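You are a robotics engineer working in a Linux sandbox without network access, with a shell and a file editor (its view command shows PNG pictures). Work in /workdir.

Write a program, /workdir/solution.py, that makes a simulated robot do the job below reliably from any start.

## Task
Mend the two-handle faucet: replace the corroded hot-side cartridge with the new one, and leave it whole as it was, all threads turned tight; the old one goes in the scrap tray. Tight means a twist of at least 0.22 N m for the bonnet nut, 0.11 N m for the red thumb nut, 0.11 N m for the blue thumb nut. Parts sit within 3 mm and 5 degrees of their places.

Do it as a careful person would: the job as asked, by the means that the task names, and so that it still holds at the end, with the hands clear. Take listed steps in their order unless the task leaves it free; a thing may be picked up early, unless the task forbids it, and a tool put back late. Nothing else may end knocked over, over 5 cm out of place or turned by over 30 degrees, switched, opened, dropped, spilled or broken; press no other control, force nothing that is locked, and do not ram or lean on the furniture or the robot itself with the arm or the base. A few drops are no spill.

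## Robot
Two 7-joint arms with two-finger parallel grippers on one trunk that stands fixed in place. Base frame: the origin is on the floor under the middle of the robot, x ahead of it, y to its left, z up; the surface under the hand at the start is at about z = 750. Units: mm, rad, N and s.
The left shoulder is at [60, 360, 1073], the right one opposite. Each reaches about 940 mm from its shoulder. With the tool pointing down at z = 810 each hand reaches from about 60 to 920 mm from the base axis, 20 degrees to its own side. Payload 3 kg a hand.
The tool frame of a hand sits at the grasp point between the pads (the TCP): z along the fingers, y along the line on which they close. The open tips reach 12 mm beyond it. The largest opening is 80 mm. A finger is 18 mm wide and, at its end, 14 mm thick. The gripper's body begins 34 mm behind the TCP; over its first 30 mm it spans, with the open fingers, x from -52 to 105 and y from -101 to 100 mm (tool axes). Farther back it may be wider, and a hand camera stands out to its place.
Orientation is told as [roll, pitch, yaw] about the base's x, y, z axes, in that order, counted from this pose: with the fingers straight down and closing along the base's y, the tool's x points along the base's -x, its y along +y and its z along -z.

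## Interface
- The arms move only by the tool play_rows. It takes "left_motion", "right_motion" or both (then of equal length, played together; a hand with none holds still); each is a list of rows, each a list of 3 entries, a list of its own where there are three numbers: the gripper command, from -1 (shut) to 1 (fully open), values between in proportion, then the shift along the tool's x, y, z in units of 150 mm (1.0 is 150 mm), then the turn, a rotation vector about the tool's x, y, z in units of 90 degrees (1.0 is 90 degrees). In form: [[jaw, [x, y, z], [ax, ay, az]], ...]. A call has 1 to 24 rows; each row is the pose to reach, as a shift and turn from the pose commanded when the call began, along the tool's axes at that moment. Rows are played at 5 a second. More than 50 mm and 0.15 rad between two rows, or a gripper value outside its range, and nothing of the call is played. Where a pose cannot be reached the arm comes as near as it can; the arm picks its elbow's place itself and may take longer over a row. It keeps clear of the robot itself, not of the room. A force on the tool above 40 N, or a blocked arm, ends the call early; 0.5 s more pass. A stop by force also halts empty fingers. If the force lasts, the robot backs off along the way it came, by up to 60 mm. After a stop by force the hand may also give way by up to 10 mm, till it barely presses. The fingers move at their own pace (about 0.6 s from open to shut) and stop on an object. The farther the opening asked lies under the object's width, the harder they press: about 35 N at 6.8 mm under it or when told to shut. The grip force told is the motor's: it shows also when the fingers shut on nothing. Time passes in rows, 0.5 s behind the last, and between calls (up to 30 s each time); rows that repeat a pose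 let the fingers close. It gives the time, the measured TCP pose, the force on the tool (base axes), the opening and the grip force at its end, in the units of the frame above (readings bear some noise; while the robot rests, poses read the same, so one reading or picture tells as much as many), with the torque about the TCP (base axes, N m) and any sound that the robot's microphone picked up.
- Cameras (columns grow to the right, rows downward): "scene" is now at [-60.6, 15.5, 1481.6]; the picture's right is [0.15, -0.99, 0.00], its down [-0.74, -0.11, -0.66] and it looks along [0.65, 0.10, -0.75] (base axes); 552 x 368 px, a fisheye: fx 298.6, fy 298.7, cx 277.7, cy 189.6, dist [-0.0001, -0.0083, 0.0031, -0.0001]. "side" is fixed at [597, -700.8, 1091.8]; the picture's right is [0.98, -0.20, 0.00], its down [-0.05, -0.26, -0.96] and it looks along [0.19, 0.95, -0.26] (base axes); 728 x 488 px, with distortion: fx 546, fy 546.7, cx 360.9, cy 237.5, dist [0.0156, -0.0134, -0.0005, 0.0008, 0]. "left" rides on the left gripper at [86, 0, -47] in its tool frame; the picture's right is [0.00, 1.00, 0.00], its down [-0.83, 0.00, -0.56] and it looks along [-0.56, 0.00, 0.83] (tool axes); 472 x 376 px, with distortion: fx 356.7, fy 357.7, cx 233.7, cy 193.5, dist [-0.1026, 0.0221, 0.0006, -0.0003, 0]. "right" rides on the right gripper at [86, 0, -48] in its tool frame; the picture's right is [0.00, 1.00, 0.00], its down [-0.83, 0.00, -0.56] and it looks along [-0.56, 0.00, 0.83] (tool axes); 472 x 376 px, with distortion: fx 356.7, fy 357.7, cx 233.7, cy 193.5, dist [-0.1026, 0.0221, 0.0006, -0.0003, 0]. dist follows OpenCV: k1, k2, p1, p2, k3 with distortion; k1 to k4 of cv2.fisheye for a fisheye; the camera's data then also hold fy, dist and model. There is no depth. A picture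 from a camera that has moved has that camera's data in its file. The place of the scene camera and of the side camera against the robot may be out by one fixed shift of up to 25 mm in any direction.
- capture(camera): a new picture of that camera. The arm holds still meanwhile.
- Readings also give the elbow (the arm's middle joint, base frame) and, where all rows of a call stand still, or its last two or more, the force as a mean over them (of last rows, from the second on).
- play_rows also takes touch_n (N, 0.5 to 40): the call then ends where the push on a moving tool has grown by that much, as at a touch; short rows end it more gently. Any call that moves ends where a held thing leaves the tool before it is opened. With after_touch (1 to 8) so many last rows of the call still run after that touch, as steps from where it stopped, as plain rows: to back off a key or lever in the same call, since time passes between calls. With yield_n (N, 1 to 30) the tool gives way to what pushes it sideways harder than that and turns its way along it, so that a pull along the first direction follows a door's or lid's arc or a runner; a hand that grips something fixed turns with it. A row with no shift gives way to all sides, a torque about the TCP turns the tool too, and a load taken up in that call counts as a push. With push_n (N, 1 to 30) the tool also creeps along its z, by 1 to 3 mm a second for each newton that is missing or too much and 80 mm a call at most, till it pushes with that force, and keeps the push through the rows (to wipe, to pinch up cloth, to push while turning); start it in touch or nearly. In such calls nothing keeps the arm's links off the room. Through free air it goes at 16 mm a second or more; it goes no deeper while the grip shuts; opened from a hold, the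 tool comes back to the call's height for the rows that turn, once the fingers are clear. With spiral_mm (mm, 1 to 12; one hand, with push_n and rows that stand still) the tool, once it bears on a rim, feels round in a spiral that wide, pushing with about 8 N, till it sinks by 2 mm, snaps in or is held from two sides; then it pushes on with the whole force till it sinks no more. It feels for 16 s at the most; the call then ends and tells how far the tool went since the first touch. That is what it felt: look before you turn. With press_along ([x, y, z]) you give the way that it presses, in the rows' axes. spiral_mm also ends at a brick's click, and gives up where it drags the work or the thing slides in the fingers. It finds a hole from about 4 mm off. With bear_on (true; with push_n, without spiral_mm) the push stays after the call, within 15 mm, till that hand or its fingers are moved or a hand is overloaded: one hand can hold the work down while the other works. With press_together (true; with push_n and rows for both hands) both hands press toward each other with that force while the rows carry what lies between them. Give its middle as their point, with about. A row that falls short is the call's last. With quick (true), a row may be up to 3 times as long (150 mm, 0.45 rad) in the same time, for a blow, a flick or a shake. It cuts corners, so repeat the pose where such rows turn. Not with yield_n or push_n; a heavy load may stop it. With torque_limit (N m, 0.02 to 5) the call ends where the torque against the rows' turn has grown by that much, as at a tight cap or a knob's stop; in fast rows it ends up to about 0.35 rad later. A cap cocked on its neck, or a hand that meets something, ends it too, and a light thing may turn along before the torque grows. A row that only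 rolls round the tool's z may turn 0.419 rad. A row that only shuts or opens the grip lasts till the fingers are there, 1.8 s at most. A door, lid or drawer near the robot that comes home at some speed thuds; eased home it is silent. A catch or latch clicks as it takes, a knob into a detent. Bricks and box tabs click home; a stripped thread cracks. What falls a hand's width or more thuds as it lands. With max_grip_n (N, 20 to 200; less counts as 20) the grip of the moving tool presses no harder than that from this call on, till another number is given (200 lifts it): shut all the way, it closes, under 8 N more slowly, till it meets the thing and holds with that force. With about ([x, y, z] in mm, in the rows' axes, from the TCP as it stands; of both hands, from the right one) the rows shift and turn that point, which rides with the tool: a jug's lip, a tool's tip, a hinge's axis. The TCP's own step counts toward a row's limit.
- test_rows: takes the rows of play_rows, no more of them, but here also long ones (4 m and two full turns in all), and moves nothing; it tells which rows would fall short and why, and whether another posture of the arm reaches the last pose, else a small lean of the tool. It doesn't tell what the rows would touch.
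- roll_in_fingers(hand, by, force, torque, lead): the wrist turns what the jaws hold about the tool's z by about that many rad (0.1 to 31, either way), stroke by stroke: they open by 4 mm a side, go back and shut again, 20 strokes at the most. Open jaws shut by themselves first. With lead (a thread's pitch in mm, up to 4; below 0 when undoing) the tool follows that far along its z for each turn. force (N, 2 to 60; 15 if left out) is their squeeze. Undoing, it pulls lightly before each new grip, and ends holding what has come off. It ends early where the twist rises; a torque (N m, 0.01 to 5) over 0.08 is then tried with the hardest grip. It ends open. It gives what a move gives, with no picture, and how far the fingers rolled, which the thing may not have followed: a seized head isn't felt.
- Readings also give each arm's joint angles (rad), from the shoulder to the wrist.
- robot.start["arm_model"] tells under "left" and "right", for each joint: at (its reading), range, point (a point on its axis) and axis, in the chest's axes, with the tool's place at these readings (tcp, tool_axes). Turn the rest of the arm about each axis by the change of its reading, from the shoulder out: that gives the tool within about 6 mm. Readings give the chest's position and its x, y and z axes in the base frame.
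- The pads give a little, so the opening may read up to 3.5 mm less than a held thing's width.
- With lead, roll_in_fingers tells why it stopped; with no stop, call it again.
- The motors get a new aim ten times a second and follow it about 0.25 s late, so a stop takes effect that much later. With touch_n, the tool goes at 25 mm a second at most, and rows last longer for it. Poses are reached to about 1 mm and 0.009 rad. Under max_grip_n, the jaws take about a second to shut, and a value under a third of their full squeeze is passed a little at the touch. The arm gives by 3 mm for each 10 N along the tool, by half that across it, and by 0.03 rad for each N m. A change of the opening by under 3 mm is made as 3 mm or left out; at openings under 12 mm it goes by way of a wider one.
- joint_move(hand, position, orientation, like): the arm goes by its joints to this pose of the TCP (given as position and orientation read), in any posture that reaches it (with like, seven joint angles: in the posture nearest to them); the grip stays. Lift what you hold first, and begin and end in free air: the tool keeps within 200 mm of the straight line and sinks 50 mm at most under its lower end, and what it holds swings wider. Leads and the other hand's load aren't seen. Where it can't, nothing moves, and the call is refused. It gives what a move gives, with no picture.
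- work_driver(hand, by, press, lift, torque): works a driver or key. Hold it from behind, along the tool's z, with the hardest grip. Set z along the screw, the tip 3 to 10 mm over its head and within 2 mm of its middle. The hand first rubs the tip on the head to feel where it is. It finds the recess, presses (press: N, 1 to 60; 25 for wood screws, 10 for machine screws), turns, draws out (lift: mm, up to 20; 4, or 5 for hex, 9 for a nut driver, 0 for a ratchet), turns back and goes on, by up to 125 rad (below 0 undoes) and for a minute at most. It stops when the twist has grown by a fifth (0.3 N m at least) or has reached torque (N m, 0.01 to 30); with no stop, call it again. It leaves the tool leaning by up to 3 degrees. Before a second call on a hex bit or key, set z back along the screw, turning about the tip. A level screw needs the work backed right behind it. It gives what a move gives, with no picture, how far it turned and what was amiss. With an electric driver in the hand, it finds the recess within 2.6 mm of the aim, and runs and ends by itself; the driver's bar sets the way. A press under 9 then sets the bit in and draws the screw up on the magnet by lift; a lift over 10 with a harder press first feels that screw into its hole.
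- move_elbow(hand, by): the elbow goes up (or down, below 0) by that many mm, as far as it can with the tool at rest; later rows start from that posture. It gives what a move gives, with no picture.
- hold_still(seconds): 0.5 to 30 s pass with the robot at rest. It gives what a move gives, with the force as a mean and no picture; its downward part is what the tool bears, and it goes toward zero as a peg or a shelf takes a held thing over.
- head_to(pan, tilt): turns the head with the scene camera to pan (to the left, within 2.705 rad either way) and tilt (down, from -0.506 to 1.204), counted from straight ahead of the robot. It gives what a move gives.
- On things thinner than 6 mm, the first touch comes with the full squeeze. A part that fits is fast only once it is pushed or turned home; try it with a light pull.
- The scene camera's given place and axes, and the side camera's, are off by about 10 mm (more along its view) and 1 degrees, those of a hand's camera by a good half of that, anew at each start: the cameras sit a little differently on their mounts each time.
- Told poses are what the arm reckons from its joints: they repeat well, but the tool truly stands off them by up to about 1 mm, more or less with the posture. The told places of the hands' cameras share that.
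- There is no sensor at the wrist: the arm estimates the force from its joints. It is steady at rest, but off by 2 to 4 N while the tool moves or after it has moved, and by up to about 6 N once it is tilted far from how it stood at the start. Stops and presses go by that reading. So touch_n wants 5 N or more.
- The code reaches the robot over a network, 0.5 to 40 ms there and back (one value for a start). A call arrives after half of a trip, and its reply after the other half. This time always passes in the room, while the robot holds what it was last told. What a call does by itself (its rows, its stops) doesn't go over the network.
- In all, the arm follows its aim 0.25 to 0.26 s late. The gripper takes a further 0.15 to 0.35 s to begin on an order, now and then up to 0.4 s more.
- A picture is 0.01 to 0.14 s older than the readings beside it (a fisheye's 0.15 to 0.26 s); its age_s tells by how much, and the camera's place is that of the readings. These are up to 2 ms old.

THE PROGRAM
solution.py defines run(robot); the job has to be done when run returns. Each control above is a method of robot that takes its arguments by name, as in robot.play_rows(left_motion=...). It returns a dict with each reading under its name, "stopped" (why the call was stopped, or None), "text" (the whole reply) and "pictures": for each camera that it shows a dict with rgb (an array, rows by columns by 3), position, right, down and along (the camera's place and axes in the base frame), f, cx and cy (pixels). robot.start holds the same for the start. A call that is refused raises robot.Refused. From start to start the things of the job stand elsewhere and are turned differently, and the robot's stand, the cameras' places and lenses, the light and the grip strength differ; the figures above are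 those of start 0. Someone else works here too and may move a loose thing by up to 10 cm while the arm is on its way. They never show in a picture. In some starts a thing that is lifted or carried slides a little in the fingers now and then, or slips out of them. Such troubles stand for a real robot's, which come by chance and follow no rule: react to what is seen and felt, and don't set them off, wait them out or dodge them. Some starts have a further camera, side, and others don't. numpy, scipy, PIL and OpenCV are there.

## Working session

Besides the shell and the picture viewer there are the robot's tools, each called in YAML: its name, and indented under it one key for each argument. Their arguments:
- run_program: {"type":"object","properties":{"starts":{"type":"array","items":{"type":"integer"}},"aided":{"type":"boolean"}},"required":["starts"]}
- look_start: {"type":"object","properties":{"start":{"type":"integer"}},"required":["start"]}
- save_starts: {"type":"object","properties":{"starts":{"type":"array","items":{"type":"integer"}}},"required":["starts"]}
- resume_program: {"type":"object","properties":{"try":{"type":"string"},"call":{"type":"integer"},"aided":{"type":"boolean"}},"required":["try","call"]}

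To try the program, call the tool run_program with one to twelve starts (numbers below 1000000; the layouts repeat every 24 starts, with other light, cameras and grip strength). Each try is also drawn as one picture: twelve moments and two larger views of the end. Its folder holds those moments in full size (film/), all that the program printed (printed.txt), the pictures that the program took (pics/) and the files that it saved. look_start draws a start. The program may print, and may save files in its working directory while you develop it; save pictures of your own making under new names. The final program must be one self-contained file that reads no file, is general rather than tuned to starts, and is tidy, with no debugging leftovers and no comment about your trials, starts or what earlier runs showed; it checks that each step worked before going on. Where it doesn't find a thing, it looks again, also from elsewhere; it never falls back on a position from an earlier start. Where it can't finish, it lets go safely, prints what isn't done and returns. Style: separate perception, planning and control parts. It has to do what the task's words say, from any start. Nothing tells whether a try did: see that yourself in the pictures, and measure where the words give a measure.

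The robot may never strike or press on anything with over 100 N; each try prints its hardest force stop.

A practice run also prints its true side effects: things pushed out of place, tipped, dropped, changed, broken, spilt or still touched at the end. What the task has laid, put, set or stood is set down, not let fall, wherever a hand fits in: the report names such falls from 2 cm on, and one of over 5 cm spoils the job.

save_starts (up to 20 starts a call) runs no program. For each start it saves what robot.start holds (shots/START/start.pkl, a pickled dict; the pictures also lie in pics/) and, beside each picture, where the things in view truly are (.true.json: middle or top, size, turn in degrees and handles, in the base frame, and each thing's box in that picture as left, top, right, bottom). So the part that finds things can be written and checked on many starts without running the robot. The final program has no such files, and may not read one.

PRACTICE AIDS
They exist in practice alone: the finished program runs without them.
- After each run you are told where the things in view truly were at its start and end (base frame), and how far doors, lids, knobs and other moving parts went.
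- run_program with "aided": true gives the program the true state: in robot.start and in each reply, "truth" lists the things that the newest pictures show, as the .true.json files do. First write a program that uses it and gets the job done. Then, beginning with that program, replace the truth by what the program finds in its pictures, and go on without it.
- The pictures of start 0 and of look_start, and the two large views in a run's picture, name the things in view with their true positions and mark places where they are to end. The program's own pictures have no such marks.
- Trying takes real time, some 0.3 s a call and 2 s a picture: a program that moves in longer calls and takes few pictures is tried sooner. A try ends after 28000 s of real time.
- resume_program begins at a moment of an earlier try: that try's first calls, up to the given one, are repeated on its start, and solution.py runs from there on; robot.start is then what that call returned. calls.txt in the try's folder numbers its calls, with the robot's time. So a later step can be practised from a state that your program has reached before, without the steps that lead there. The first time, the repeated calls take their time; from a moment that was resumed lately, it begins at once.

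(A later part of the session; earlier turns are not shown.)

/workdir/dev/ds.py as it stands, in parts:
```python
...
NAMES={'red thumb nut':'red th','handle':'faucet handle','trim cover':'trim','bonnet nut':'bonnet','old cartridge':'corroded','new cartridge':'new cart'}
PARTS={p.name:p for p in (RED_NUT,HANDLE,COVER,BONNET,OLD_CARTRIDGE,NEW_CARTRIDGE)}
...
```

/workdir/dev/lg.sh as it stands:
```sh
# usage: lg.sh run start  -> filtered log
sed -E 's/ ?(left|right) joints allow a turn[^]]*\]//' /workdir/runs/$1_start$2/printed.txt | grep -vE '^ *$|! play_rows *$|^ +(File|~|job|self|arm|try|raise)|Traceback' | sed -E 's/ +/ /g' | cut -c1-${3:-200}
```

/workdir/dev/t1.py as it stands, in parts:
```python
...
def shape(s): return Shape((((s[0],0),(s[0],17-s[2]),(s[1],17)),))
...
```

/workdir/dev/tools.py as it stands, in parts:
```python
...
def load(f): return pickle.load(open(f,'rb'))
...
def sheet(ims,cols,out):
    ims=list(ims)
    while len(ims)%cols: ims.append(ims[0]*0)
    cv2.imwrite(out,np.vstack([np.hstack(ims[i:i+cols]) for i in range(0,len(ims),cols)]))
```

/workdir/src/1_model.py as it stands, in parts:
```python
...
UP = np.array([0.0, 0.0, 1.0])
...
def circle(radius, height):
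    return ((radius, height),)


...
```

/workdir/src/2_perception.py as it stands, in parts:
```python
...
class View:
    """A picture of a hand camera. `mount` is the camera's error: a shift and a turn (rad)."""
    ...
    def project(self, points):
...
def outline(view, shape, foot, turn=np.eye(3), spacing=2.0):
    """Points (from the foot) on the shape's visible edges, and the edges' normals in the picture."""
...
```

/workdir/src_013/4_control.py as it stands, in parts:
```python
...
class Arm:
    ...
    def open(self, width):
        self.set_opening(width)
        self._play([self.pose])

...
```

```bash
cd /workdir; cat dev/tools.py; cat dev/kin.py | head -50; cat shots/0/pics/*scene.true.json | head -c 3000
```

```text
import pickle,glob,os,sys,time
for f in sorted(glob.glob('/workdir/src/[1-9]_*.py')): exec(open(f).read())
np.set_printoptions(precision=2,suppress=True,linewidth=200)
def load(f): return pickle.load(open(f,'rb'))
def draw(view,shape,foot,size=330,label=''):
    P,N=outline(view,shape,foot); px=view.project(foot+P); c=(px.max(0)+px.min(0))/2; sc=size/(np.ptp(px,axis=0).max()+30)
    M=np.array([[-sc,0,size/2+c[0]*sc],[0,-sc,size/2+c[1]*sc]])
    rgb=view.picture['rgb']; g=np.clip(rgb*(100/max(rgb.mean(),30)),0,255).astype(np.uint8)
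    im=cv2.warpAffine(np.ascontiguousarray(g[:,:,::-1]),M,(size,size),flags=cv2.INTER_CUBIC)
    for p in px[::2]: cv2.circle(im,tuple(np.round((M@[*p,1])*4).astype(int)),3,(255,0,255),-1,cv2.LINE_AA,2)
    cv2.putText(im,label,(3,14),0,0.45,(0,255,255),1); return im
def sheet(ims,cols,out):
    ims=list(ims)
    while len(ims)%cols: ims.append(ims[0]*0)
    cv2.imwrite(out,np.vstack([np.hstack(ims[i:i+cols]) for i in range(0,len(ims),cols)]))
import numpy as np,pickle
from scipy.spatial.transform import Rotation as Rot
d=pickle.load(open('/workdir/shots/0/start.pkl','rb'))
class Kin:
    def __init__(s,side):
        m=d['arm_model'][side]; s.at=np.array(m['at']); s.rng=np.array(m['range']); s.pt=np.array(m['point'])+[0,0,1073]; s.ax=np.array(m['axis']); s.ax/=np.linalg.norm(s.ax,axis=1)[:,None]
        s.tcp=np.array(m['tcp'])+[0,0,1073]; s.R=np.array(m['tool_axes']).T
    def fk(s,q):
        R=np.eye(3); t=np.zeros(3); P=[];A=[]
        for i in range(7):
            P.append(R@s.pt[i]+t); A.append(R@s.ax[i])
            Ri=Rot.from_rotvec(s.ax[i]*(q[i]-s.at[i])).as_matrix()
            t=t+R@(s.pt[i]-Ri@s.pt[i]); R=R@Ri
        return R@s.tcp+t,R@s.R,np.array(P),np.array(A)
    def ik(s,p,R,q,it=60,margin=0.03):
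        q=np.array(q,float)
        for _ in range(it):
            pp,RR,P,A=s.fk(q)
            e=np.r_[(p-pp)/300,Rot.from_matrix(R@RR.T).as_rotvec()]
            if np.linalg.norm(e)<1e-4: break
            J=np.vstack([np.cross(A,pp-P).T/300,A.T])
            free=np.ones(7,bool)
            for k in range(3):
                Jf=J*free
                dq=Jf.T@np.linalg.solve(Jf@Jf.T+1e-3*np.eye(6),e)
                bad=((q+dq<s.rng[:,0]+margin)&(dq<0)|(q+dq>s.rng[:,1]-margin)&(dq>0))&free
                if not bad.any(): break
                free&=~bad
            dq*=min(1,0.3/np.abs(dq).max()) if np.abs(dq).max()>0 else 1
            q=np.clip(q+dq,s.rng[:,0]+margin,s.rng[:,1]-margin)
        return q,np.linalg.norm(e)
def tilted(phi,th,up=True):
    u=np.array([np.cos(phi),np.sin(phi),0]); z=-(u*np.sin(th)+np.array([0,0,np.cos(th)]))
    x=-u*np.cos(th)+np.array([0,0,np.sin(th)])
    if not up: x=-x
    return np.c_[x,np.cross(z,x),z]
if __name__=='__main__':
    np.set_printoptions(precision=2,suppress=True,linewidth=150)
    K=Kin('left')
    for y in (62,162,262):
      G=np.array([773,y,820.])
      for th in (45,55):
        for up,q7,phis in ((True,-3.0,range(170,50,-10)),(True,1.5,range(60,171,10)),(False,0,range(170,50,-10))):
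            print('y',y,'th',th,'up',up)
            q=np.array([0.15,0.8,0.1,1.35,-0.1,1.0,q7])
            for ph in phis:
                R=tilted(np.radians(ph),np.radians(th),up)
                q,e=K.ik(G-6*R[:,2],R,q)
                if y==162 and th==45: print('   ',ph,q,round(e,3),K.fk(q)[2][3].round(),K.fk(q)[2][4].round())
                else: print(ph,'ok' if e<2e-3 else '--',end='; ')
{"time_s": 0.0, "things": [{"name": "two-handle faucet", "centre": [730.0, 60.0, 816.0], "size": [300.0, 196.0, 131.0], "yaw": -90.0, "tilt": 0, "foot_top_z": [750.0, 881.0], "box": [259, 125, 344, 162]}, {"name": "new cartridge", "centre": [773.0, 296.0, 790.0], "size": [24.0, 24.0, 73.0], "yaw": -3.0, "tilt": 0, "foot_top_z": [754.0, 827.0], "box": [236, 126, 242, 141]}, {"name": "trim cover", "centre": [773.0, 162.0, 818.0], "size": [49.0, 49.0, 33.0], "yaw": -90.0, "tilt": 0, "foot_top_z": [802.0, 835.0], "box": [268, 126, 282, 139]}, {"name": "faucet handle", "centre": [773.0, 162.0, 852.0], "size": [44.0, 44.0, 27.0], "yaw": -90.0, "tilt": 0, "foot_top_z": [839.0, 866.0], "box": [268, 118, 282, 130]}, {"name": "trim cover", "centre": [773.0, -42.0, 818.0], "size": [49.0, 49.0, 33.0], "yaw": -90.0, "tilt": 0, "foot_top_z": [802.0, 835.0], "box": [325, 132, 340, 145]}, {"name": "faucet handle", "centre": [773.0, -42.0, 852.0], "size": [44.0, 44.0, 27.0], "yaw": -90.0, "tilt": 0, "foot_top_z": [839.0, 866.0], "box": [327, 122, 340, 136]}, {"name": "red thumb nut", "centre": [773.0, 162.0, 874.0], "size": [22.0, 22.0, 17.0], "yaw": -90.0, "tilt": 0, "foot_top_z": [866.0, 883.0]}, {"name": "blue thumb nut", "centre": [773.0, -42.0, 874.0], "size": [22.0, 22.0, 17.0], "yaw": -90.0, "tilt": 0, "foot_top_z": [866.0, 883.0]}, {"name": "scrap tray inside", "top": [740.0, -180.0, 754.0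], "size": [124.0, 124.0], "yaw": -90.0}, {"name": "spares dish", "centre": [773.0, 296.0, 757.0], "size": [100.0, 100.0, 14.0], "yaw": -93.0, "tilt": 0, "foot_top_z": [750.0, 764.0], "box": [224, 130, 255, 152]}, {"name": "scrap tray", "centre": [740.0, -180.0, 761.0], "size": [130.0, 130.0, 22.0], "yaw": -90.0, "tilt": 0, "foot_top_z": [750.0, 772.0], "box": [349, 144, 387, 176]}]}
```

```bash
cd /workdir; bash dev/lg.sh 013 1 190 | grep -v best_match | tail -n +176 | head -120; for s in 31 32 35; do echo == $s; bash dev/lg.sh 015 $s 200 | grep -B6 -A6 -E 'slipped|REAL' | head -50; done
```

```text
 569.9 #438 T bonnet nu(773,162,818 y-50 t0)
 579.0 #446 stroke L 84.59 1.50 -> True pt=[773.7 159.9 820.4] e=[-0.7 -1.8 0. ] lead=0.0 gap=35.8 F=[-4.8 -4.2 -0.1] Mz=0.48
 579.0 #446 T bonnet nu(774,162,817 y-96 t0)
 589.6 #454 stroke L 84.59 1.50 -> False pt=[773.8 161.3 820.3] e=[-0.6 -0.4 0. ] lead=0.0 gap=35.6 F=[-5. -1.9 0.8] Mz=0.56
 589.6 #454 T trim cove(773,-40,818 y-90 t0) bonnet nu(774,163,817 y-99 t0)
 599.2 #462 stroke L 84.59 0.00 -> False pt=[774.5 163. 820.3] e=[0.1 1.3 0. ] lead=0.0 gap=35.3 F=[-3.9 3.3 0.1] Mz=0.69
 599.2 #462 T bonnet nu(774,163,817 y-101 t0)
 601.2 #464 STEP fit the trim cover rt=2190
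 611.5 #472 feel L P[595. 263.6 772. ]y90 -> True pt=[595. 263.2 772.8] e=[-0. -0.4 0.8] lead=0.0 gap=63.2 F=[0.4 1. 0.4] Mz=0.23
 612.7 #473 close_on L trim cover [595. 263.6 750. ] 89.59 -> True pt=[595.1 263.6 772.8] e=[ 0.1 -0.4 0.8] lead=0.4 gap=48.6 F=[0.2 0.7 0.4] Mz=0.24 hang=22.8
 614.1 #474 T trim cove(595,263,786 y-91 t0)
 615.4 #475 T trim cove(595,263,932 y-91 t0)
 616.9 #476 T trim cove(775,199,934 y-91 t0)
 617.9 #478 T trim cove(775,162,933 y-91 t0)
 618.8 #479 T trim cove(775,162,897 y-91 t0)
 620.7 #480 feel L P[774.8 162.8 885.8]y90 -> True pt=[775.1 162.5 885.7] e=[ 0.3 -0.3 -0.1] lead=0.4 gap=48.5 F=[1.9 3.3 1.1] Mz=0.21
 620.7 #480 T trim cove(775,162,879 y-91 t0)
 627.3 #482 feel L P[774.8 162.8 819.8]y90 6.00 -> False pt=[774.8 163. 825.1] e=[0. 0.2 0. ] lead=0.4 gap=48.5 F=[ 1.3 1.2 -0.8] Mz=0.13
 627.3 #482 T trim cove(775,163,819 y-91 t0)
 627.3 #482 insert L trim cover bonnet nut -> None pt=[774.8 163. 825.1] e=[0. 0.2 0. ] lead=0.4 gap=48.5 F=[ 1.3 1.2 -0.8] Mz=0.13 hang=22.8
 629.3 #484 STEP fit the handle rt=2268
 633.8 #487 T trim cove(773,163,818 y-92 t0)
 639.0 #492 feel L P[654.3 203.3 771. ]y-0 -> True pt=[654.9 203.2 771. ] e=[ 0.6 -0.1 0. ] lead=0.0 gap=57.5 F=[-1.3 1. 1.7] Mz=0.04
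 640.2 #493 close_on L handle [654.3 203.3 750. ] -0.41 -> True pt=[654.3 202.7 770.8] e=[-0. -0.6 -0.2] lead=0.0 gap=43.8 F=[-0.8 1.6 0.1] Mz=-0.08 hang=20.8
 641.1 #494 T faucet ha(653,203,783 y-90 t0)
 642.4 #495 T faucet ha(654,204,931 y-90 t0)
 643.7 #496 T faucet ha(771,163,931 y-90 t0)
 645.4 #499 T faucet ha(773,164,893 y-90 t0)
 647.3 #500 feel L P[773.4 163.8 883.8]y-0 -> True pt=[773.6 163.1 883. ] e=[ 0.2 -0.7 -0.8] lead=0.0 gap=43.8 F=[-0.3 -0.1 0.3] Mz=0.16
 647.3 #500 T faucet ha(772,163,876 y-90 t0)
 649.0 #501 feel L P[773.4 163.8 854.8]y-0 6.00 -> False pt=[773.7 163.5 879.5] e=[0.1 0.3 0. ] lead=0.0 gap=43.8 F=[ 2. -1.7 -1.8] Mz=-0.03
 649.0 #501 T faucet ha(773,163,872 y-90 t1)
 651.6 #502 feel L P[773.6 163.2 854.8]y-0 8.00 -> False pt=[774.7 163.1 859.7] e=[ 1.1 -0.1 0. ] lead=0.0 gap=43.8 F=[ 4. 0.5 -0.5] Mz=0.19
 651.6 #502 T faucet ha(774,163,852 y-90 t1)
 651.6 #502 insert L handle trim cover -> None pt=[774.7 163.1 859.7] e=[ 1.1 -0.1 0. ] lead=0.0 gap=43.8 F=[ 4. 0.5 -0.5] Mz=0.19 hang=20.8
 654.0 #504 STEP fit and tighten the red thumb nut rt=2344
 662.1 #512 feel L P[592.7 202.2 764. ]y-0 -> True pt=[593.2 202.2 764. ] e=[0.5 0. 0. ] lead=0.0 gap=34.9 F=[-1.1 0.4 1. ] Mz=0.09
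 663.3 #513 close_on L red thumb nut [592.7 202.2 750. ] -0.41 -> True pt=[592.7 202.3 763.9] e=[ 0.5 0.1 -0.1] lead=-0.5 gap=21.4 F=[-0.8 0.4 0.8] Mz=0.1 hang=13.9
 664.2 #514 T red thumb(593,202,778 y99 t0)
 665.5 #515 T red thumb(592,203,933 y99 t0)
 667.0 #516 T red thumb(592,202,933 y-176 t0)
 668.7 #517 T red thumb(773,162,933 y-175 t0)
 669.5 #519 T red thumb(774,164,933 y-175 t0)
 670.6 #520 T red thumb(774,164,887 y-175 t0)
 672.4 #521 feel L P[773.6 163.9 877.9]y85 6.00 -> False pt=[774.2 162.8 883. ] e=[ 0.4 -1.4 0.1] lead=-0.5 gap=21.4 F=[ 4.9 -0.4 0.8] Mz=0.05
 672.4 #521 T blue thum(773,-40,874 y-90 t0) faucet ha(774,163,852 y-90 t3) faucet ha(773,-40,852 y-90 t0) red thumb(774,163,877 y-175 t0)
 672.4 #521 insert L red thumb nut handle -> None pt=[774.2 162.8 883. ] e=[ 0.4 -1.4 0.1] lead=-0.5 gap=21.4 F=[ 4.9 -0.4 0.8] Mz=0.05 hang=13.9
 679.1 #528 stroke L -185.37 1.00 -> True pt=[774.3 163. 882. ] e=[ 0.5 -1.2 0.5] lead=-0.5 gap=21.4 F=[ 3.8 -2. 0.7] Mz=0.08
 679.1 #528 T red thumb(774,163,877 y-85 t0)
 690.8 #537 stroke L -185.37 1.00 -> True pt=[773.3 163. 881. ] e=[-0.3 -0.9 0.3] lead=0.0 gap=21.2 F=[ 0.1 -1.4 0.9] Mz=0.0
 690.8 #537 T red thumb(774,163,876 y7 t0)
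 702.0 #546 stroke L -185.37 1.00 -> True pt=[773. 163.2 879.9] e=[-0.6 -0.7 -0.1] lead=0.0 gap=21.2 F=[-1.9 -1.8 0.2] Mz=-0.02
 702.0 #546 T red thumb(774,163,875 y98 t0)
 713.1 #555 stroke L -185.37 1.00 -> True pt=[772.9 163.3 879.6] e=[-0.7 -0.6 0.4] lead=0.0 gap=21.2 F=[ 1.1 -2.7 -1.1] Mz=-0.17
 713.1 #555 T faucet ha(773,163,852 y-90 t0) red thumb(773,163,874 y-172 t0)
 725.3 #564 stroke L -185.37 1.00 -> True pt=[773.7 163.7 878.5] e=[ 0.1 -0.2 0. ] lead=0.0 gap=21.1 F=[-0.1 0.2 -0.2] Mz=-0.05
 725.3 #564 T two-handl(730,62,816 y-90 t0) red thumb(773,163,874 y159 t0)
 737.5 #573 stroke L -185.37 1.00 -> False pt=[774.5 164.9 878.3] e=[ 0.9 1. -0.1] lead=0.0 gap=21.4 F=[ 4.5 4.2 -0.2] Mz=0.02
 737.5 #573 T blue thum(758,-38,874 y-95 t0) two-handl(723,67,816 y-95 t0) new cartr(774,164,838 y-10 t0) trim cove(773,164,818 y-95 t0) faucet ha(774,165,852 y-97 t0) trim cove(758,-37,818 
 747.5 #582 stroke L 24.63 0.00 -> False pt=[773.9 165. 878.5] e=[0.3 1.1 0.1] lead=0.0 gap=21.4 F=[1.7 3.8 0.2] Mz=0.04
 747.5 #582 T faucet ha(772,165,852 y-96 t0) red thumb(773,164,874 y119 t0)
 749.3 #584 STEP check the height of the hot side rt=2777
 754.4 #589 feel L P[772.8 165.3 873. ]y25 -> False pt=[773.3 165.3 895.3] e=[ 0.5 -0. 0. ] lead=0.0 gap=0.0 F=[-0.8 0.3 1.6] Mz=-0.05
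 756.5 #591 feel L P[772.8 165.3 873. ]y25 -> False pt=[772.9 165.3 895.3] e=[ 0.1 -0. 0. ] lead=0.0 gap=0.0 F=[-1. -0.2 0.7] Mz=-0.02
 757.2 #592 feel_top [772.8 165.3 866. ] -> 883.00 
 757.2 #592 STEP make sure that the blue thumb nut is tight rt=2798
 775.1 #604 feel R P[757.9 -38.7 880. ]y54 -> True pt=[757.9 -38.5 878.9] e=[ 0. 0.2 -1.1] lead=0.0 gap=36.5 F=[-0.1 -1.6 -2. ] Mz=0.08
 776.4 #605 close_on R blue thumb nut [757.9 -38.7 866. ] 54.31 30.00 -> True pt=[757.5 -38.3 878.9] e=[-0.4 0.4 -1.1] lead=-0.1 gap=21.0 F=[-2.3 -0.9 -2.6] Mz=0.13 hang=12.9
 780.7 #611 stroke R -5.69 0.00 -> True pt=[758.1 -38. 879.5] e=[ 0.3 0.7 -0.5] lead=-0.1 gap=21.0 F=[-0.7 3.2 -1.9] Mz=0.16
 780.7 #611 T blue thum(757,-38,874 y-111 t0)
Stopped: the blue thumb nut does not get tight. Not done: make sure that the blue thumb nut is tight.
 782.8 #613 ! play_rows stopped in row 5 (right hand): the held thing left the tool; the commanded pose is now the measured one
 782.8 #613 T blue thum(748,-75,893 y-113 t5) two-handl(717,26,826 y-96 t5) new cartr(770,124,841 y-12 t5) trim cove(770,122,822 y-97 t5) faucet ha(770,125,855 y-98 t5) trim cove(748,-78,838
<run_path>.Dropped: the blue thumb nut has slipped out of the fingers
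<run_path>.Dropped: the blue thumb nut has slipped out of the fingers
 784.3 #614 END rt=2884
== 31
 285.6 #199 best_match S2brass [593.4 333.6 749.2] 6 -> ([593.5 333.8 749.2],0.86) p15
 289.5 #201 feel L P[593.5 333.8 762.8]y90 -> True pt=[593.3 333.8 763.3] e=[-0.2 -0. 0.6] lead=0.0 gap=49.7 F=[-0.1 1.2 1.5] Mz=-0.04
 290.7 #202 close_on L bonnet nut [593.5 333.8 749.2] 89.94 -> True pt=[593.3 333.8 763.3] e=[-0.2 -0. 0.6] lead=0.0 gap=34.6 F=[0.7 1.1 1.5] Mz=-0.07 hang=14.1
 291.7 #203 T bonnet nu(594,334,779 y-105 t0)
 293.1 #204 ! play_rows stopped in row 4 (left hand): the held thing left the tool; the commanded pose is now the measured one
 293.1 #204 T bonnet nu(631,335,759 y-104 t0)
 296.2 #206 DROP bonnet nut REAL rel hot [-142.3 174.2] z 759.0 from 38.0 tilt 0 yaw -104.0
 298.4 #209 best_match S2brass [631. 335. 749.2] 8 -> ([630.6 334.3 749.2],0.88) p16
 300.7 #212 best_match S2brass [630.6 334.3 749.2] 6 -> ([630.3 334.3 749.2],0.86) p17
 304.0 #214 feel L P[630.3 334.3 762.8]y90 -> True pt=[630.7 334.3 763.4] e=[0.4 0. 0.7] lead=0.0 gap=50.0 F=[0.1 0.2 1.5] Mz=-0.07
 305.7 #215 close_on L bonnet nut [630.3 334.3 749.2] 89.94 -> True pt=[630.2 334.3 762.7] e=[-0.1 -0.1 -0. ] lead=0.1 gap=34.6 F=[1. 0.2 0.9] Mz=-0.17 hang=13.5
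 306.6 #216 T bonnet nu(630,335,779 y-104 t0)
 311.3 #219 T bonnet nu(615,335,759 y-113 t0)
== 32
 264.7 #181 T bonnet nu(774,112,822 y-109 t0)
 271.8 #185 T bonnet nu(774,112,822 y-49 t0)
 273.2 #187 pulls_free L -> True pt=[774.6 111.6 831.5] e=[ 0.3 0.4 -0.3] lead=0.0 gap=34.6 F=[-1. 0.9 0.7] Mz=0.08
 273.2 #187 T bonnet nu(774,112,828 y-49 t0)
 274.4 #188 ! play_rows stopped in row 4 (left hand): the held thing left the tool; the commanded pose is now the measured one
 274.4 #188 T bonnet nu(774,112,822 y-50 t0)
Stopped: the bonnet nut has slipped out of the fingers. Not done: exp.
 284.9 #193 END rt=789
== 35
 350.3 #248 best_match S3 [604.1 353.3 749.2] 6 -> ([604.4 353.8 749.2],0.78) p28
 353.8 #250 feel L P[604.4 353.8 771.2]y90 -> True pt=[604.9 353.6 771.5] e=[ 0.4 -0.2 0.4] lead=0.0 gap=63.4 F=[-0.1 1.3 -0.6] Mz=-0.04
 355.4 #251 close_on L trim cover [604.4 353.8 749.2] 89.58 -> True pt=[605. 353.8 771.6] e=[ 0.5 -0.2 0.5] lead=0.2 gap=48.5 F=[-0.6 0.7 2.1] Mz=-0.05 hang=22.5
 356.9 #252 ! play_rows stopped in row 2 (left hand): the held thing left the tool; the commanded pose is now the measured one
 356.9 #252 T trim cove(605,353,766 y-96 t0)
 358.4 #253 T trim cove(615,353,766 y-97 t0)
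 360.1 #254 DROP trim cover REAL rel hot [-132.8 90.1] z 766.0 from 36.0 tilt 0 yaw -96.0
 363.5 #257 T trim cove(640,352,766 y-96 t0)
 363.5 #257 best_match S3 [641. 352. 749.2] 8 -> ([640.3 352.2 749.2],0.69) p29
 365.4 #260 best_match S3 [640.3 352.2 749.2] 6 -> ([640.4 352.8 749.2],0.75) p30
 368.9 #262 feel L P[640.4 352.8 771.2]y105 -> True pt=[640.5 352.4 769.9] e=[ 0.1 -0.3 -1.2] lead=0.0 gap=62.4 F=[ 0.8 0.2 -0.1] Mz=0.17
 370.1 #263 close_on L trim cover [640.4 352.8 749.2] 104.58 -> True pt=[640.8 352.8 771.3] e=[ 0.4 -0.1 0.2] lead=0.2 gap=48.0 F=[0.5 0.1 1.4] Mz=0.11 hang=22.2
 371.1 #264 T trim cove(641,352,786 y-96 t0)
 372.6 #265 ! play_rows heard: thud stopped in row 4 (left hand): the held thing left the tool; the commanded pose is now the measured one
 372.6 #265 T new cartr(760,415,790 y-34 t0) trim cove(707,373,774 y-60 t147) bonnet nu(741,346,768 y-173 t90) spares di(760,415,757 y-124 t0)
 375.3 #267 DROP trim cover REAL rel hot [-66.8 111.1] z 774.0 from 70.0 tilt 147 yaw -60.0
 379.7 #270 VIEW trim cover p31
 380.9 #272 VIEW trim cover p32
 383.1 #275 VIEW trim cover p33
 386.4 #278 VIEW trim cover p34
 389.9 #281 best_match S2white [654.8 303.4 749.2] 8 -> ([654.2 303.7 749.2],0.79) p35
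 392.1 #284 best_match S2white [654.2 303.7 749.2] 6 -> ([655.1 304. 749.2],0.75) p36
```

```bash
cd /workdir; sed -n 250,268p runs/015_start35/calls.txt | cut -c1-330; echo; for r in runs/01[345]*; do grep -H -A3 -B1 'left the tool' $r/printed.txt | sed -E 's/ ?(left|right) joints allow a turn[^]]*\]//' | cut -c1-230; done
```

```text
250 353.8 s play_rows
251 355.4 s play_rows
252 356.9 s play_rows
253 358.4 s hold_still
254 360.1 s play_rows
255 361.7 s play_rows
256 363.5 s play_rows
257 363.5 s capture
258 364.3 s play_rows
259 365.4 s play_rows
260 365.4 s capture
261 366.2 s play_rows
262 368.9 s play_rows
263 370.1 s play_rows
264 371.1 s play_rows
265 372.6 s play_rows
266 374.1 s hold_still
267 375.3 s play_rows
268 376.2 s play_rows

runs/013_start1/printed.txt-Stopped: the blue thumb nut does not get tight. Not done: make sure that the blue thumb nut is tight.
runs/013_start1/printed.txt: 782.8 #613    ! play_rows stopped in row 5 (right hand): the held thing left the tool; the commanded pose is now the measured one
runs/013_start1/printed.txt- 782.8 #613    T blue thum(748,-75,893 y-113 t5) two-handl(717,26,826 y-96 t5) new cartr(770,124,841 y-12 t5) trim cove(770,122,822 y-97 t5) faucet ha(770,125,855 y-98 t5) trim cove(748,-78,838 y-95 t5)
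runs/013_start1/printed.txt-Traceback (most recent call last):
runs/013_start1/printed.txt-  File "solution.py", line 1112, in run
runs/013_start11/printed.txt-Stopped: the red thumb nut does not take on its thread. Not done: fit and tighten the red thumb nut; check the height of the hot side; make sure that the blue thumb nut is tight.
runs/013_start11/printed.txt: 790.8 #583    ! play_rows stopped in row 3 (left hand): the held thing left the tool; the commanded pose is now the measured one
runs/013_start11/printed.txt- 790.8 #583    T blue thum(771,64,874 y-90 t0) two-handl(729,166,816 y-90 t0) new cartr(773,266,838 y-34 t0) trim cove(773,266,818 y-90 t0) faucet ha(774,267,852 y-92 t0) trim cove(772,64,818 y-90 t0) 
runs/013_start11/printed.txt-Traceback (most recent call last):
runs/013_start11/printed.txt-  File "solution.py", line 1112, in run
runs/013_start13/printed.txt-Stopped: stopped in row 10 (left hand): the force on the tool passed its limit at 40 N (the readings are from after the stop); the commanded pose is now the measured one. Not done: fit and tighten the 
runs/013_start13/printed.txt: 752.5 #561    ! play_rows stopped in row 4 (left hand): the held thing left the tool; the commanded pose is now the measured one
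runs/013_start13/printed.txt- 752.5 #561    T blue thum(768,-13,874 y-91 t0) two-handl(728,90,816 y-91 t0) new cartr(773,191,838 y17 t0) trim cove(773,190,818 y-92 t0) faucet ha(773,190,852 y-120 t0) trim cove(768,-13,818 y-91 t0)
runs/013_start13/printed.txt-Traceback (most recent call last):
runs/013_start13/printed.txt-  File "solution.py", line 1112, in run
runs/013_start14/printed.txt- 642.6 #487    close_on  L handle [653.3 199.7 749.9] 0.26 -> True pt=[653.3 200.  770.6] e=[-0.1  0.3 -0.2] lead=0.1 gap=43.7 F=[-0.5  1.7  0.3] Mz=0.01 hang=20.8
runs/013_start14/printed.txt: 643.8 #488    ! play_rows stopped in row 2 (left hand): the held thing left the tool; the commanded pose is now the measured one
runs/013_start14/printed.txt-Stopped: the handle has slipped out of the fingers. Not done: fit the handle; fit and tighten the red thumb nut; check the height of the hot side; make sure that the blue thumb nut is tight.
runs/013_start14/printed.txt- 651.2 #492 END rt=2388
runs/013_start14/printed.txt-                                                                                                                                                                                                         
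runs/013_start2/printed.txt-Stopped: stopped in row 2 (left hand): the force on the tool passed its limit at 40 N (the readings are from after the stop); the commanded pose is now the measured one. Not done: fit and tighten the re
runs/013_start2/printed.txt: 747.7 #573    ! play_rows stopped in row 4 (left hand): the held thing left the tool; the commanded pose is now the measured one
runs/013_start2/printed.txt- 747.7 #573    T blue thum(774,-13,876 y-91 t2) two-handl(733,92,821 y-91 t2) new cartr(778,192,848 y-2 t2) trim cove(778,192,828 y-90 t2) faucet ha(777,191,862 y-91 t2) trim cove(774,-10,820 y-91 t2) f
runs/013_start2/printed.txt-Traceback (most recent call last):
runs/013_start2/printed.txt-  File "solution.py", line 1112, in run
runs/013_start20/printed.txt-Stopped: stopped in row 2 (left hand): the force on the tool passed its limit at 40 N (the readings are from after the stop); the commanded pose is now the measured one. Not done: fit and tighten the r
runs/013_start20/printed.txt: 743.3 #575    ! play_rows stopped in row 4 (left hand): the held thing left the tool; the commanded pose is now the measured one
runs/013_start20/printed.txt- 743.3 #575    T blue thum(767,-24,874 y-92 t0) two-handl(729,80,816 y-93 t0) new cartr(776,179,838 y-12 t0) trim cove(776,179,818 y-90 t0) faucet ha(776,178,852 y-92 t0) trim cove(767,-24,818 y-93 t0)
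runs/013_start20/printed.txt-Traceback (most recent call last):
runs/013_start20/printed.txt-  File "solution.py", line 1112, in run
runs/013_start5/printed.txt-Stopped: stopped in row 9 (left hand): the force on the tool passed its limit at 40 N (the readings are from after the stop); the commanded pose is now the measured one. Not done: fit and tighten the re
runs/013_start5/printed.txt: 741.5 #557    ! play_rows heard: thud stopped in row 6 (left hand): the held thing left the tool; the commanded pose is now the measured one
runs/013_start5/printed.txt- 741.5 #557    T blue thum(767,78,877 y-87 t3) two-handl(720,181,823 y-87 t3) new cartr(758,282,851 y-12 t3) trim cove(758,283,831 y-93 t3) faucet ha(758,282,865 y-89 t3) trim cove(767,81,821 y-81 t3) f
runs/013_start5/printed.txt-Traceback (most recent call last):
runs/013_start5/printed.txt-  File "solution.py", line 1112, in run
runs/013_start8/printed.txt- 341.7 #240    T corroded (597,-141,807 y-90 t0)
runs/013_start8/printed.txt: 343.0 #241    ! play_rows stopped in row 4 (right hand): the held thing left the tool; the commanded pose is now the measured one
runs/013_start8/printed.txt- 343.0 #241    T corroded (593,-194,762 y158 t103)
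runs/013_start8/printed.txt- 344.5 #242    T corroded (592,-204,759 y163 t99)
runs/013_start8/printed.txt-Stopped: the old cartridge has slipped out of the fingers. Not done: put the old cartridge in the scrap tray; fit the new cartridge; fit and tighten the bonnet nut; fit the trim cover; fit the handle; f
runs/015_start31/printed.txt- 291.7 #203    T bonnet nu(594,334,779 y-105 t0)
runs/015_start31/printed.txt: 293.1 #204    ! play_rows stopped in row 4 (left hand): the held thing left the tool; the commanded pose is now the measured one
runs/015_start31/printed.txt- 293.1 #204    T bonnet nu(631,335,759 y-104 t0)
runs/015_start31/printed.txt- 296.2 #206 DROP bonnet nut REAL rel hot [-142.3  174.2] z 759.0 from 38.0 tilt 0 yaw -104.0
runs/015_start31/printed.txt- 298.4 #209    best_match  S2brass [631.  335.  749.2] 8 -> ([630.6 334.3 749.2],0.88) p16
runs/015_start32/printed.txt- 273.2 #187    T bonnet nu(774,112,828 y-49 t0)
runs/015_start32/printed.txt: 274.4 #188    ! play_rows stopped in row 4 (left hand): the held thing left the tool; the commanded pose is now the measured one
runs/015_start32/printed.txt- 274.4 #188    T bonnet nu(774,112,822 y-50 t0)
runs/015_start32/printed.txt-Stopped: the bonnet nut has slipped out of the fingers. Not done: exp.
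runs/015_start32/printed.txt- 284.9 #193 END rt=789
runs/015_start35/printed.txt- 355.4 #251    close_on  L trim cover [604.4 353.8 749.2] 89.58 -> True pt=[605.  353.8 771.6] e=[ 0.5 -0.2  0.5] lead=0.2 gap=48.5 F=[-0.6  0.7  2.1] Mz=-0.05 hang=22.5
runs/015_start35/printed.txt: 356.9 #252    ! play_rows stopped in row 2 (left hand): the held thing left the tool; the commanded pose is now the measured one
runs/015_start35/printed.txt- 356.9 #252    T trim cove(605,353,766 y-96 t0)
runs/015_start35/printed.txt- 358.4 #253    T trim cove(615,353,766 y-97 t0)
runs/015_start35/printed.txt- 360.1 #254 DROP trim cover REAL rel hot [-132.8   90.1] z 766.0 from 36.0 tilt 0 yaw -96.0
--
runs/015_start35/printed.txt- 371.1 #264    T trim cove(641,352,786 y-96 t0)
runs/015_start35/printed.txt: 372.6 #265    ! play_rows heard: thud stopped in row 4 (left hand): the held thing left the tool; the commanded pose is now the measured one
runs/015_start35/printed.txt- 372.6 #265    T new cartr(760,415,790 y-34 t0) trim cove(707,373,774 y-60 t147) bonnet nu(741,346,768 y-173 t90) spares di(760,415,757 y-124 t0)
runs/015_start35/printed.txt- 375.3 #267 DROP trim cover REAL rel hot [-66.8 111.1] z 774.0 from 70.0 tilt 147 yaw -60.0
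runs/015_start35/printed.txt- 379.7 #270 VIEW trim cover p31
```

```bash
cd /workdir; cat > dev/exp4.py <<'EOF'
import numpy as np
from scipy.spatial.transform import Rotation
def run(robot):
    r = robot.start
    axes = Rotation.from_euler("xyz", r["left_orientation"]).as_matrix() @ np.diag([-1.0, 1.0, -1.0])
    def show(tag, r):
        c = [(t['centre'], t.get('tilt')) for t in r.get('truth') or [] if t['name'].startswith('trim') and t['centre'][0] < 700]
        print(tag, r.get('clock'), r['left_position'], 'gap', r['left_finger_gap'], 'grip', r['left_finger_force'], 'F', r['left_ft_force'], r['stopped'], c, flush=True)
    def rows(jaw, zs): return [[jaw, (np.array([0, 0, z]) @ axes / 150).tolist(), [0, 0, 0]] for z in zs]
    show('start', r)
    show('lift', robot.play_rows(left_motion=rows(-1.0, [10, 20])))
    show('cap', robot.capture(camera='left'))
    for k in range(4):
        show('hold', robot.hold_still(seconds=0.5))
        if k in (0, 3): show('cap', robot.capture(camera='left'))
    show('up', robot.play_rows(left_motion=rows(-1.0, [10, 20, 30, 40])))
    show('cap', robot.capture(camera='left'))
    show('open', robot.play_rows(left_motion=rows(1.0, [0])))
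    show('cap', robot.capture(camera='left'))
    print(' ' * 2500)
EOF
cp dev/exp4.py solution.py
```

```text
(no output)
```

resume_program:
  try: "015_start35"
  call: 251
  aided: true

```text
start 35: the program crashed; ended at 356 s after 2 calls; force stops 0; side effects: tap bell hot is still touched; picture: runs/017_start35/film.png
truly, at the start (base frame, mm): two-handle faucet middle [730.0, 160.0, 816.0], turned -90.0 degrees; new cartridge middle [758.0, 413.0, 790.0], turned -32.0 degrees; trim cover middle [773.0, 262.0, 818.0], turned -90.0 degrees; faucet handle middle [773.0, 262.0, 852.0], turned -90.0 degrees; trim cover middle [773.0, 58.0, 818.0], turned -90.0 degrees; faucet handle middle [773.0, 58.0, 852.0], turned -90.0 degrees; red thumb nut middle [773.0, 262.0, 874.0], turned -90.0 degrees; blue thumb nut middle [773.0, 58.0, 874.0], turned -90.0 degrees; scrap tray inside top [740.0, -80.0, 754.0], turned -90.0 degrees; scrap tray middle [740.0, -80.0, 761.0], turned -90.0 degrees; spares dish middle [758.0, 413.0, 757.0], turned -122.0 degrees
truly, at the end (base frame, mm): two-handle faucet middle [731.0, 161.0, 816.0], turned -90.0 degrees; new cartridge middle [758.0, 413.0, 790.0], turned -32.0 degrees; trim cover middle [605.0, 350.0, 766.0], turned -91.0 degrees; faucet handle middle [654.0, 303.0, 763.0], turned -90.0 degrees; trim cover middle [773.0, 59.0, 818.0], turned -90.0 degrees; faucet handle middle [773.0, 59.0, 852.0], turned -90.0 degrees; bonnet nut middle [732.0, 349.0, 767.0], turned 178.0 degrees; red thumb nut middle [596.0, 303.0, 758.0], turned 79.0 degrees; blue thumb nut middle [773.0, 59.0, 874.0], turned -90.0 degrees; corroded hot-side cartridge middle [774.0, 262.0, 838.0], turned -90.0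 degrees; scrap tray inside top [740.0, -80.0, 754.0], turned -90.0 degrees; spares dish middle [758.0, 413.0, 757.0], turned -122.0 degrees; brown carton back bottom flap middle [721.0, 300.0, 460.0], turned to 0.0 degrees (shut 90.0, open 0.0); brown carton front bottom flap middle [721.0, 470.0, 450.0], turned to 0.0 degrees (shut 90.0, open 0.0); brown carton left bottom flap middle [725.0, 505.0, 457.0], turned to 0.0 degrees (shut 90.0, open 0.0)
truly, parts that move: brown carton back bottom flap turns from 90 (shut) to 0 (open) degrees: 0 at the start, 0 to 0 on the way, 0 at the end; brown carton front bottom flap turns from 90 (shut) to 0 (open) degrees: 0 at the start, 0 to 0 on the way, 0 at the end; brown carton left bottom flap turns from 90 (shut) to 0 (open) degrees: 0 at the start, 0 to 0 on the way, 0 at the end
start 355.4 [605.0, 356.1, 774.6] gap 48.5 grip 20.2 F [-0.6, 0.7, 2.1] None [([606.0, 353.0, 766.0], 0)]
lift 356.4 [604.2, 356.2, 794.2] gap 42.0 grip 0.0 F [0.1, 0.5, -1.2] stopped in row 2 (left hand): the held thing left the tool; the commanded pose is now the measured one [([605.0, 350.0, 766.0], 0)]
Traceback (most recent call last):
  File "solution.py", line 12, in run
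    show('cap', robot.capture(camera='left'))
    ~~~~^^^^^^^^^^^^^^^^^^^^^^^^^^^^^^^^^^^^^
  File "solution.py", line 8, in show
    print(tag, r.get('clock'), r['left_position'], 'gap', r['left_finger_gap'], 'grip', r['left_finger_force'], 'F', r['left_ft_force'], r['stopped'], c, flush=True)
                               ~^^^^^^^^^^^^^^^^^
KeyError: 'left_position'
```

```bash
cd /workdir; sed -i "s/show('cap', robot.capture(camera='left'))/robot.capture(camera='left')/" dev/exp4.py; cp dev/exp4.py solution.py
```

```text
(no output)
```

resume_program:
  try: "015_start35"
  call: 251
  aided: true

```text
start 35: the program ran to its end; ended at 363 s after 12 calls; force stops 0; side effects: none; picture: runs/018_start35/film.png
truly, at the start (base frame, mm): two-handle faucet middle [730.0, 160.0, 816.0], turned -90.0 degrees; new cartridge middle [758.0, 413.0, 790.0], turned -32.0 degrees; trim cover middle [773.0, 262.0, 818.0], turned -90.0 degrees; faucet handle middle [773.0, 262.0, 852.0], turned -90.0 degrees; trim cover middle [773.0, 58.0, 818.0], turned -90.0 degrees; faucet handle middle [773.0, 58.0, 852.0], turned -90.0 degrees; red thumb nut middle [773.0, 262.0, 874.0], turned -90.0 degrees; blue thumb nut middle [773.0, 58.0, 874.0], turned -90.0 degrees; scrap tray inside top [740.0, -80.0, 754.0], turned -90.0 degrees; scrap tray middle [740.0, -80.0, 761.0], turned -90.0 degrees; spares dish middle [758.0, 413.0, 757.0], turned -122.0 degrees
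truly, at the end (base frame, mm): two-handle faucet middle [731.0, 161.0, 816.0], turned -90.0 degrees; new cartridge middle [758.0, 413.0, 790.0], turned -32.0 degrees; trim cover middle [605.0, 353.0, 766.0], turned -93.0 degrees; faucet handle middle [654.0, 303.0, 763.0], turned -90.0 degrees; trim cover middle [773.0, 59.0, 818.0], turned -90.0 degrees; faucet handle middle [773.0, 59.0, 852.0], turned -90.0 degrees; bonnet nut middle [732.0, 349.0, 767.0], turned 178.0 degrees; red thumb nut middle [596.0, 303.0, 758.0], turned 79.0 degrees; blue thumb nut middle [773.0, 59.0, 874.0], turned -90.0 degrees; corroded hot-side cartridge middle [774.0, 262.0, 838.0], turned -90.0 degrees; scrap tray inside top [740.0, -80.0, 754.0], turned -90.0 degrees; spares dish middle [758.0, 413.0, 757.0], turned -122.0 degrees; brown carton back bottom flap middle [721.0, 300.0, 460.0], turned to 0.0 degrees (shut 90.0, open 0.0); brown carton front bottom flap middle [721.0, 470.0, 450.0], turned to 0.0 degrees (shut 90.0, open 0.0); brown carton left bottom flap middle [725.0, 505.0, 457.0], turned to 0.0 degrees (shut 90.0, open 0.0)
truly, parts that move: brown carton back bottom flap turns from 90 (shut) to 0 (open) degrees: 0 at the start, 0 to 0 on the way, 0 at the end; brown carton front bottom flap turns from 90 (shut) to 0 (open) degrees: 0 at the start, 0 to 0 on the way, 0 at the end; brown carton left bottom flap turns from 90 (shut) to 0 (open) degrees: 0 at the start, 0 to 0 on the way, 0 at the end
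```

```bash
cd /workdir; cat runs/018_start35/printed.txt | cut -c1-250; ls runs/018_start35 runs/018_start35/pics runs/018_start35/film
```

```text
start 355.4 [605.0, 356.1, 774.6] gap 48.5 grip 20.2 F [-0.6, 0.7, 2.1] None [([606.0, 353.0, 766.0], 0)]
lift 356.2 [603.9, 355.8, 793.2] gap 48.5 grip 20.8 F [-0.1, 0.4, -2.2] None [([605.0, 353.0, 785.0], 0)]
hold 357.3 [604.2, 356.0, 793.4] gap 48.5 grip 20.2 F [0.0, 0.8, -2.1] None [([605.0, 353.0, 785.0], 0)]
hold 358.3 [604.1, 355.9, 793.4] gap 48.5 grip 20.5 F [-0.2, 0.5, -1.8] None [([605.0, 353.0, 785.0], 0)]
hold 359.3 [604.1, 355.9, 793.4] gap 48.5 grip 20.5 F [-0.1, 0.4, -1.9] None [([605.0, 353.0, 785.0], 0)]
hold 360.3 [604.1, 355.9, 793.4] gap 48.5 grip 20.6 F [-0.2, 0.6, -1.9] None [([605.0, 353.0, 785.0], 0)]
up 361.6 [603.9, 356.0, 833.7] gap 48.5 grip 20.8 F [0.1, 0.2, -1.7] None [([605.0, 353.0, 825.0], 0)]
open 362.7 [603.9, 356.1, 833.9] gap 80.0 grip 0.2 F [0.2, 0.5, -1.3] None [([605.0, 353.0, 766.0], 0)]
                                                                                                                                                                                                                                                          
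runs/018_start35:
calls.txt
film
film.png
pics
printed.txt
solution.py

runs/018_start35/film:
00_354s.png
01_354s.png
02_354s.png
03_354s.png
04_354s.png
05_354s.png
06_363s.png
07_363s.png
08_363s.png
09_363s.png
10_363s.png
11_363s.png

runs/018_start35/pics:
294_left.json
294_left.png
296_left.json
296_left.png
300_left.json
300_left.png
302_left.json
302_left.png
304_left.json
304_left.png
```

```bash
cd /workdir; cat > dev/t9.py <<'EOF'
exec(open('/workdir/dev/ds.py').read())
import glob
for run in sorted(glob.glob('runs/01[13]_start*')):
    out=[]
    for f in sorted(glob.glob(run+'/p*.pkl')):
        d=load(f)
        if not d.get('held') or not d.get('truth'): continue
        ts=[t for t in d['truth'] if t['name'].startswith(NAMES.get(d['held'],'blue'))]
        if not ts: continue
        t=min(ts,key=lambda t:np.linalg.norm(np.array(t['centre'])-d['tcp']))
        part=PARTS[d['held']]
        tilt=np.degrees(np.arcsin(d['axes'][2,0]))
        exp=d['tcp']+tilt/10*d['axes'][:,2]+(part.shape.height/2-part.grip)*UP
        e=np.array(t['centre'])-exp
        fwd=np.cross(d['axes'][:,1],UP); 
        out.append(f"{d['held'][:5]}{f[-7:-4]}({e@fwd:.0f},{e@d['axes'][:,1]:.0f},{e[2]:.0f} t{t['tilt']})")
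    print(run[5:],' '.join(out))
EOF
python3 dev/t9.py
```

```text
011_start0 
011_start11 
011_start16 
011_start22 
011_start3 
011_start5 
011_start7 
011_start9 
013_start1 old c025(-1,0,1 t0) old c026(-1,0,1 t0) old c027(-1,-1,1 t0) old c028(-2,-1,1 t0) new c032(1,-0,1 t0) bonne035(-1,-0,1 t0) trim 038(0,-0,-1 t0) handl041(-2,-1,1 t0) red t044(-0,0,2 t0)
013_start11 old c025(-0,-0,0 t0) new c029(0,0,1 t0) bonne032(0,-1,-0 t1) trim 035(1,-1,-0 t0) handl038(-0,1,-1 t1) red t041(2,-0,2 t0)
013_start13 old c025(0,0,1 t0) new c029(-1,-0,0 t0) bonne032(0,-0,1 t0) trim 035(0,-0,-1 t0) handl038(0,0,0 t0) red t041(-0,0,3 t0)
013_start14 old c025(0,-1,1 t0) new c029(-2,-0,0 t0) bonne032(0,-0,0 t0) trim 035(1,-1,0 t0)
013_start17 old c025(1,0,2 t0) old c026(2,1,1 t0) new c030(-0,0,1 t0) bonne033(-2,-0,1 t0) trim 036(-1,0,1 t0) handl039(-1,-0,1 t0) red t042(-1,0,2 t0)
013_start2 old c025(1,0,0 t0) old c026(1,0,0 t0) old c027(1,-0,0 t0) old c028(1,-0,1 t0) new c032(-2,-0,-0 t0) bonne035(2,-1,-1 t0) trim 038(1,-0,-0 t0) handl041(-1,1,0 t0) red t044(0,-0,2 t0)
013_start20 old c025(1,-0,1 t0) old c026(0,-0,0 t0) old c027(1,-0,0 t0) new c031(0,-0,0 t1) bonne034(-0,-1,0 t0) trim 037(1,0,1 t0) handl040(-1,1,0 t0) red t043(1,-0,3 t1)
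013_start22 old c025(0,-0,1 t0) new c029(-0,0,1 t0) bonne032(-1,-0,-0 t0) trim 035(-1,0,-1 t0) handl038(-1,-1,0 t0) red t041(0,-0,1 t0)
013_start4 
013_start5 old c025(0,0,2 t0) new c029(-1,-1,2 t0) bonne032(-1,-0,1 t0) trim 035(-0,-0,2 t0) handl038(-1,-1,1 t0) red t041(-1,-0,3 t0)
013_start6 old c025(1,-0,1 t0) new c029(-2,1,-19 t1) new c030(-0,1,-19 t1) new c031(-0,1,-19 t1)
013_start8 
```

```bash
cd /workdir; bash dev/lg.sh 013 6 200 | tail -32; grep -hE ' t([5-9]|1[0-9])\)' runs/01[1345]_start*/printed.txt | grep -v two-handl | cut -c1-150 | head -20
```

```text
 340.2 #242 spot_vessel scrap tray 749.55 -> ([ 735.6 -179.8 753.5],True) 
 341.7 #243 T corroded (736,-180,931 y-76 t0)
 343.2 #244 T corroded (736,-180,804 y-76 t0)
 345.2 #245 feel R P[ 735.6 -179.8 795.7]y15 -> False pt=[ 735.2 -179.7 801.9] e=[-0.3 0. 0. ] lead=-0.2 gap=11.6 F=[-0.9 0.5 1.6] Mz=0.15
 345.2 #245 T corroded (736,-180,791 y-76 t0)
 347.4 #247 set_down R old cartridge [ 735.6 -179.8 753.5] 14.96 -> None pt=[ 736.1 -180.4 844.9] e=[ 0.4 -0.7 -0.3] lead=0.0 gap=26.4 F=[-1. 0.4 -1.1] Mz=0.16 hang=48.2
 349.0 #250 best_match S3green [ 735.6 -179.8 753.5] 8 -> ([ 735.1 -179.2 753.5],0.75) p26
 353.3 #252 STEP fit the new cartridge rt=1321
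 357.4 #255 best_match S3brass [759.5 305.9 753.5] 8 -> ([765.7 304.4 753.5],0.81) p27
 359.1 #258 best_match S3brass [765.7 304.4 753.5] 6 -> ([765.3 304.4 753.5],0.83) p28
 363.7 #260 feel L P[765.3 304.4 801.5]y-90 -> True pt=[765.3 304.7 801.2] e=[-0. 0.3 -0.3] lead=0.0 gap=26.4 F=[-0.6 -0.7 1.3] Mz=0.01
 364.9 #261 close_on L new cartridge [765.3 304.4 753.5] -90.19 -> True pt=[765. 304.4 802.1] e=[-0.3 0.1 0.6] lead=0.1 gap=11.6 F=[-1.9 -0.4 1.2] Mz=0.09 hang=48.6
 365.8 #262 T new cartr(766,306,791 y-12 t1)
 367.1 #263 T new cartr(766,307,911 y-12 t1)
 368.2 #264 T new cartr(773,214,912 y-12 t1)
 368.2 #265 best_match S3brass [772.4 161.6 801.5] 8 -> ([776.1 163.4 801.5],0.44) p29
 369.3 #266 T new cartr(773,214,982 y-12 t1)
 370.6 #267 T new cartr(772,214,983 y62 t1)
 372.5 #268 T new cartr(658,195,981 y63 t1)
 372.5 #269 best_match S3brass [772.4 161.6 801.5] 140 -> ([748.8 167.7 801.5],0.42) p30
 374.1 #270 T new cartr(568,195,981 y63 t1)
 374.1 #271 best_match S3brass [772.4 161.6 801.5] 140 -> ([855.5 121.7 801.5],0.49) p31
 375.9 #272 T new cartr(569,196,981 y-11 t1)
 378.4 #273 ! play_rows left hand out of reach, approached as far as the arm can: row 8 (row 8: the arm is stretched; short by 16.0 mm and 0.0 rad)
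 378.4 #273 T new cartr(841,175,915 y-12 t1)
 379.9 #274 X insert Trouble the left arm cannot reach that far
Stopped: the left arm cannot reach that far. Not done: fit the new cartridge; fit and tighten the bonnet nut; fit the trim cover; fit the handle; fit and tighten the red thumb nut; check the height of
 380.9 #275 ! play_rows left hand out of reach, approached as far as the arm can: row 1 (row 1: the arm is stretched; short by 12.0 mm and 0.0 rad)
 380.9 #275 T new cartr(840,175,939 y-12 t1)
<run_path>.Trouble: the left arm cannot reach that far
<run_path>.Trouble: the left arm cannot reach that far
 382.4 #276 END rt=1405
 349.2 #286    T bonnet nu(622,122,762 y-106 t11)
 274.0 #187    T bonnet nu(592,281,903 y-105 t8)
 275.3 #188    T bonnet nu(592,281,772 y-105 t7)
 347.5 #247    T new cartr(750,286,791 y-4 t2) trim cove(676,251,773 y-112 t154) bonnet nu(719,279,768 y-65 t17)
 377.0 #272    T trim cove(671,260,766 y-110 t180) faucet ha(727,240,785 y-76 t90) bonnet nu(719,281,768 y-67 t17)
 333.2 #231    T new cartr(770,358,791 y0 t15) bonnet nu(698,347,759 y-110 t0) spares di(770,366,757 y-90 t0)
 354.4 #251    T new cartr(769,359,791 y0 t13)
 445.8 #346    T new cartr(759,309,791 y-5 t17)
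```

```bash
cd /workdir; cat > dev/t10.py <<'EOF'
exec(open('/workdir/dev/ds.py').read())
ims=[]
for f in ['013_start1/p032','013_start1/p035','013_start1/p038','013_start1/p041','013_start1/p044','013_start6/p029','013_start5/p032','013_start5/p035','013_start5/p038']:
    d=load(f'runs/{f}.pkl'); v=View(d['pic'],d['mount']); part=PARTS[d['held']]
    tilt=np.degrees(np.arcsin(d['axes'][2,0]))
    foot=d['tcp']+tilt/10*d['axes'][:,2]-part.grip*UP
    im=np.ascontiguousarray(d['pic']['rgb'][:,:,::-1])
    for p in v.project(foot+outline(v,part.shape,foot)[0])[::3]: cv2.circle(im,tuple(np.round(p*4).astype(int)),3,(255,0,255),-1,cv2.LINE_AA,2)
    ims.append(im)
sheet(ims,3,'pics/held.png')
EOF
python3 dev/t10.py
```

```text
(no output)
```

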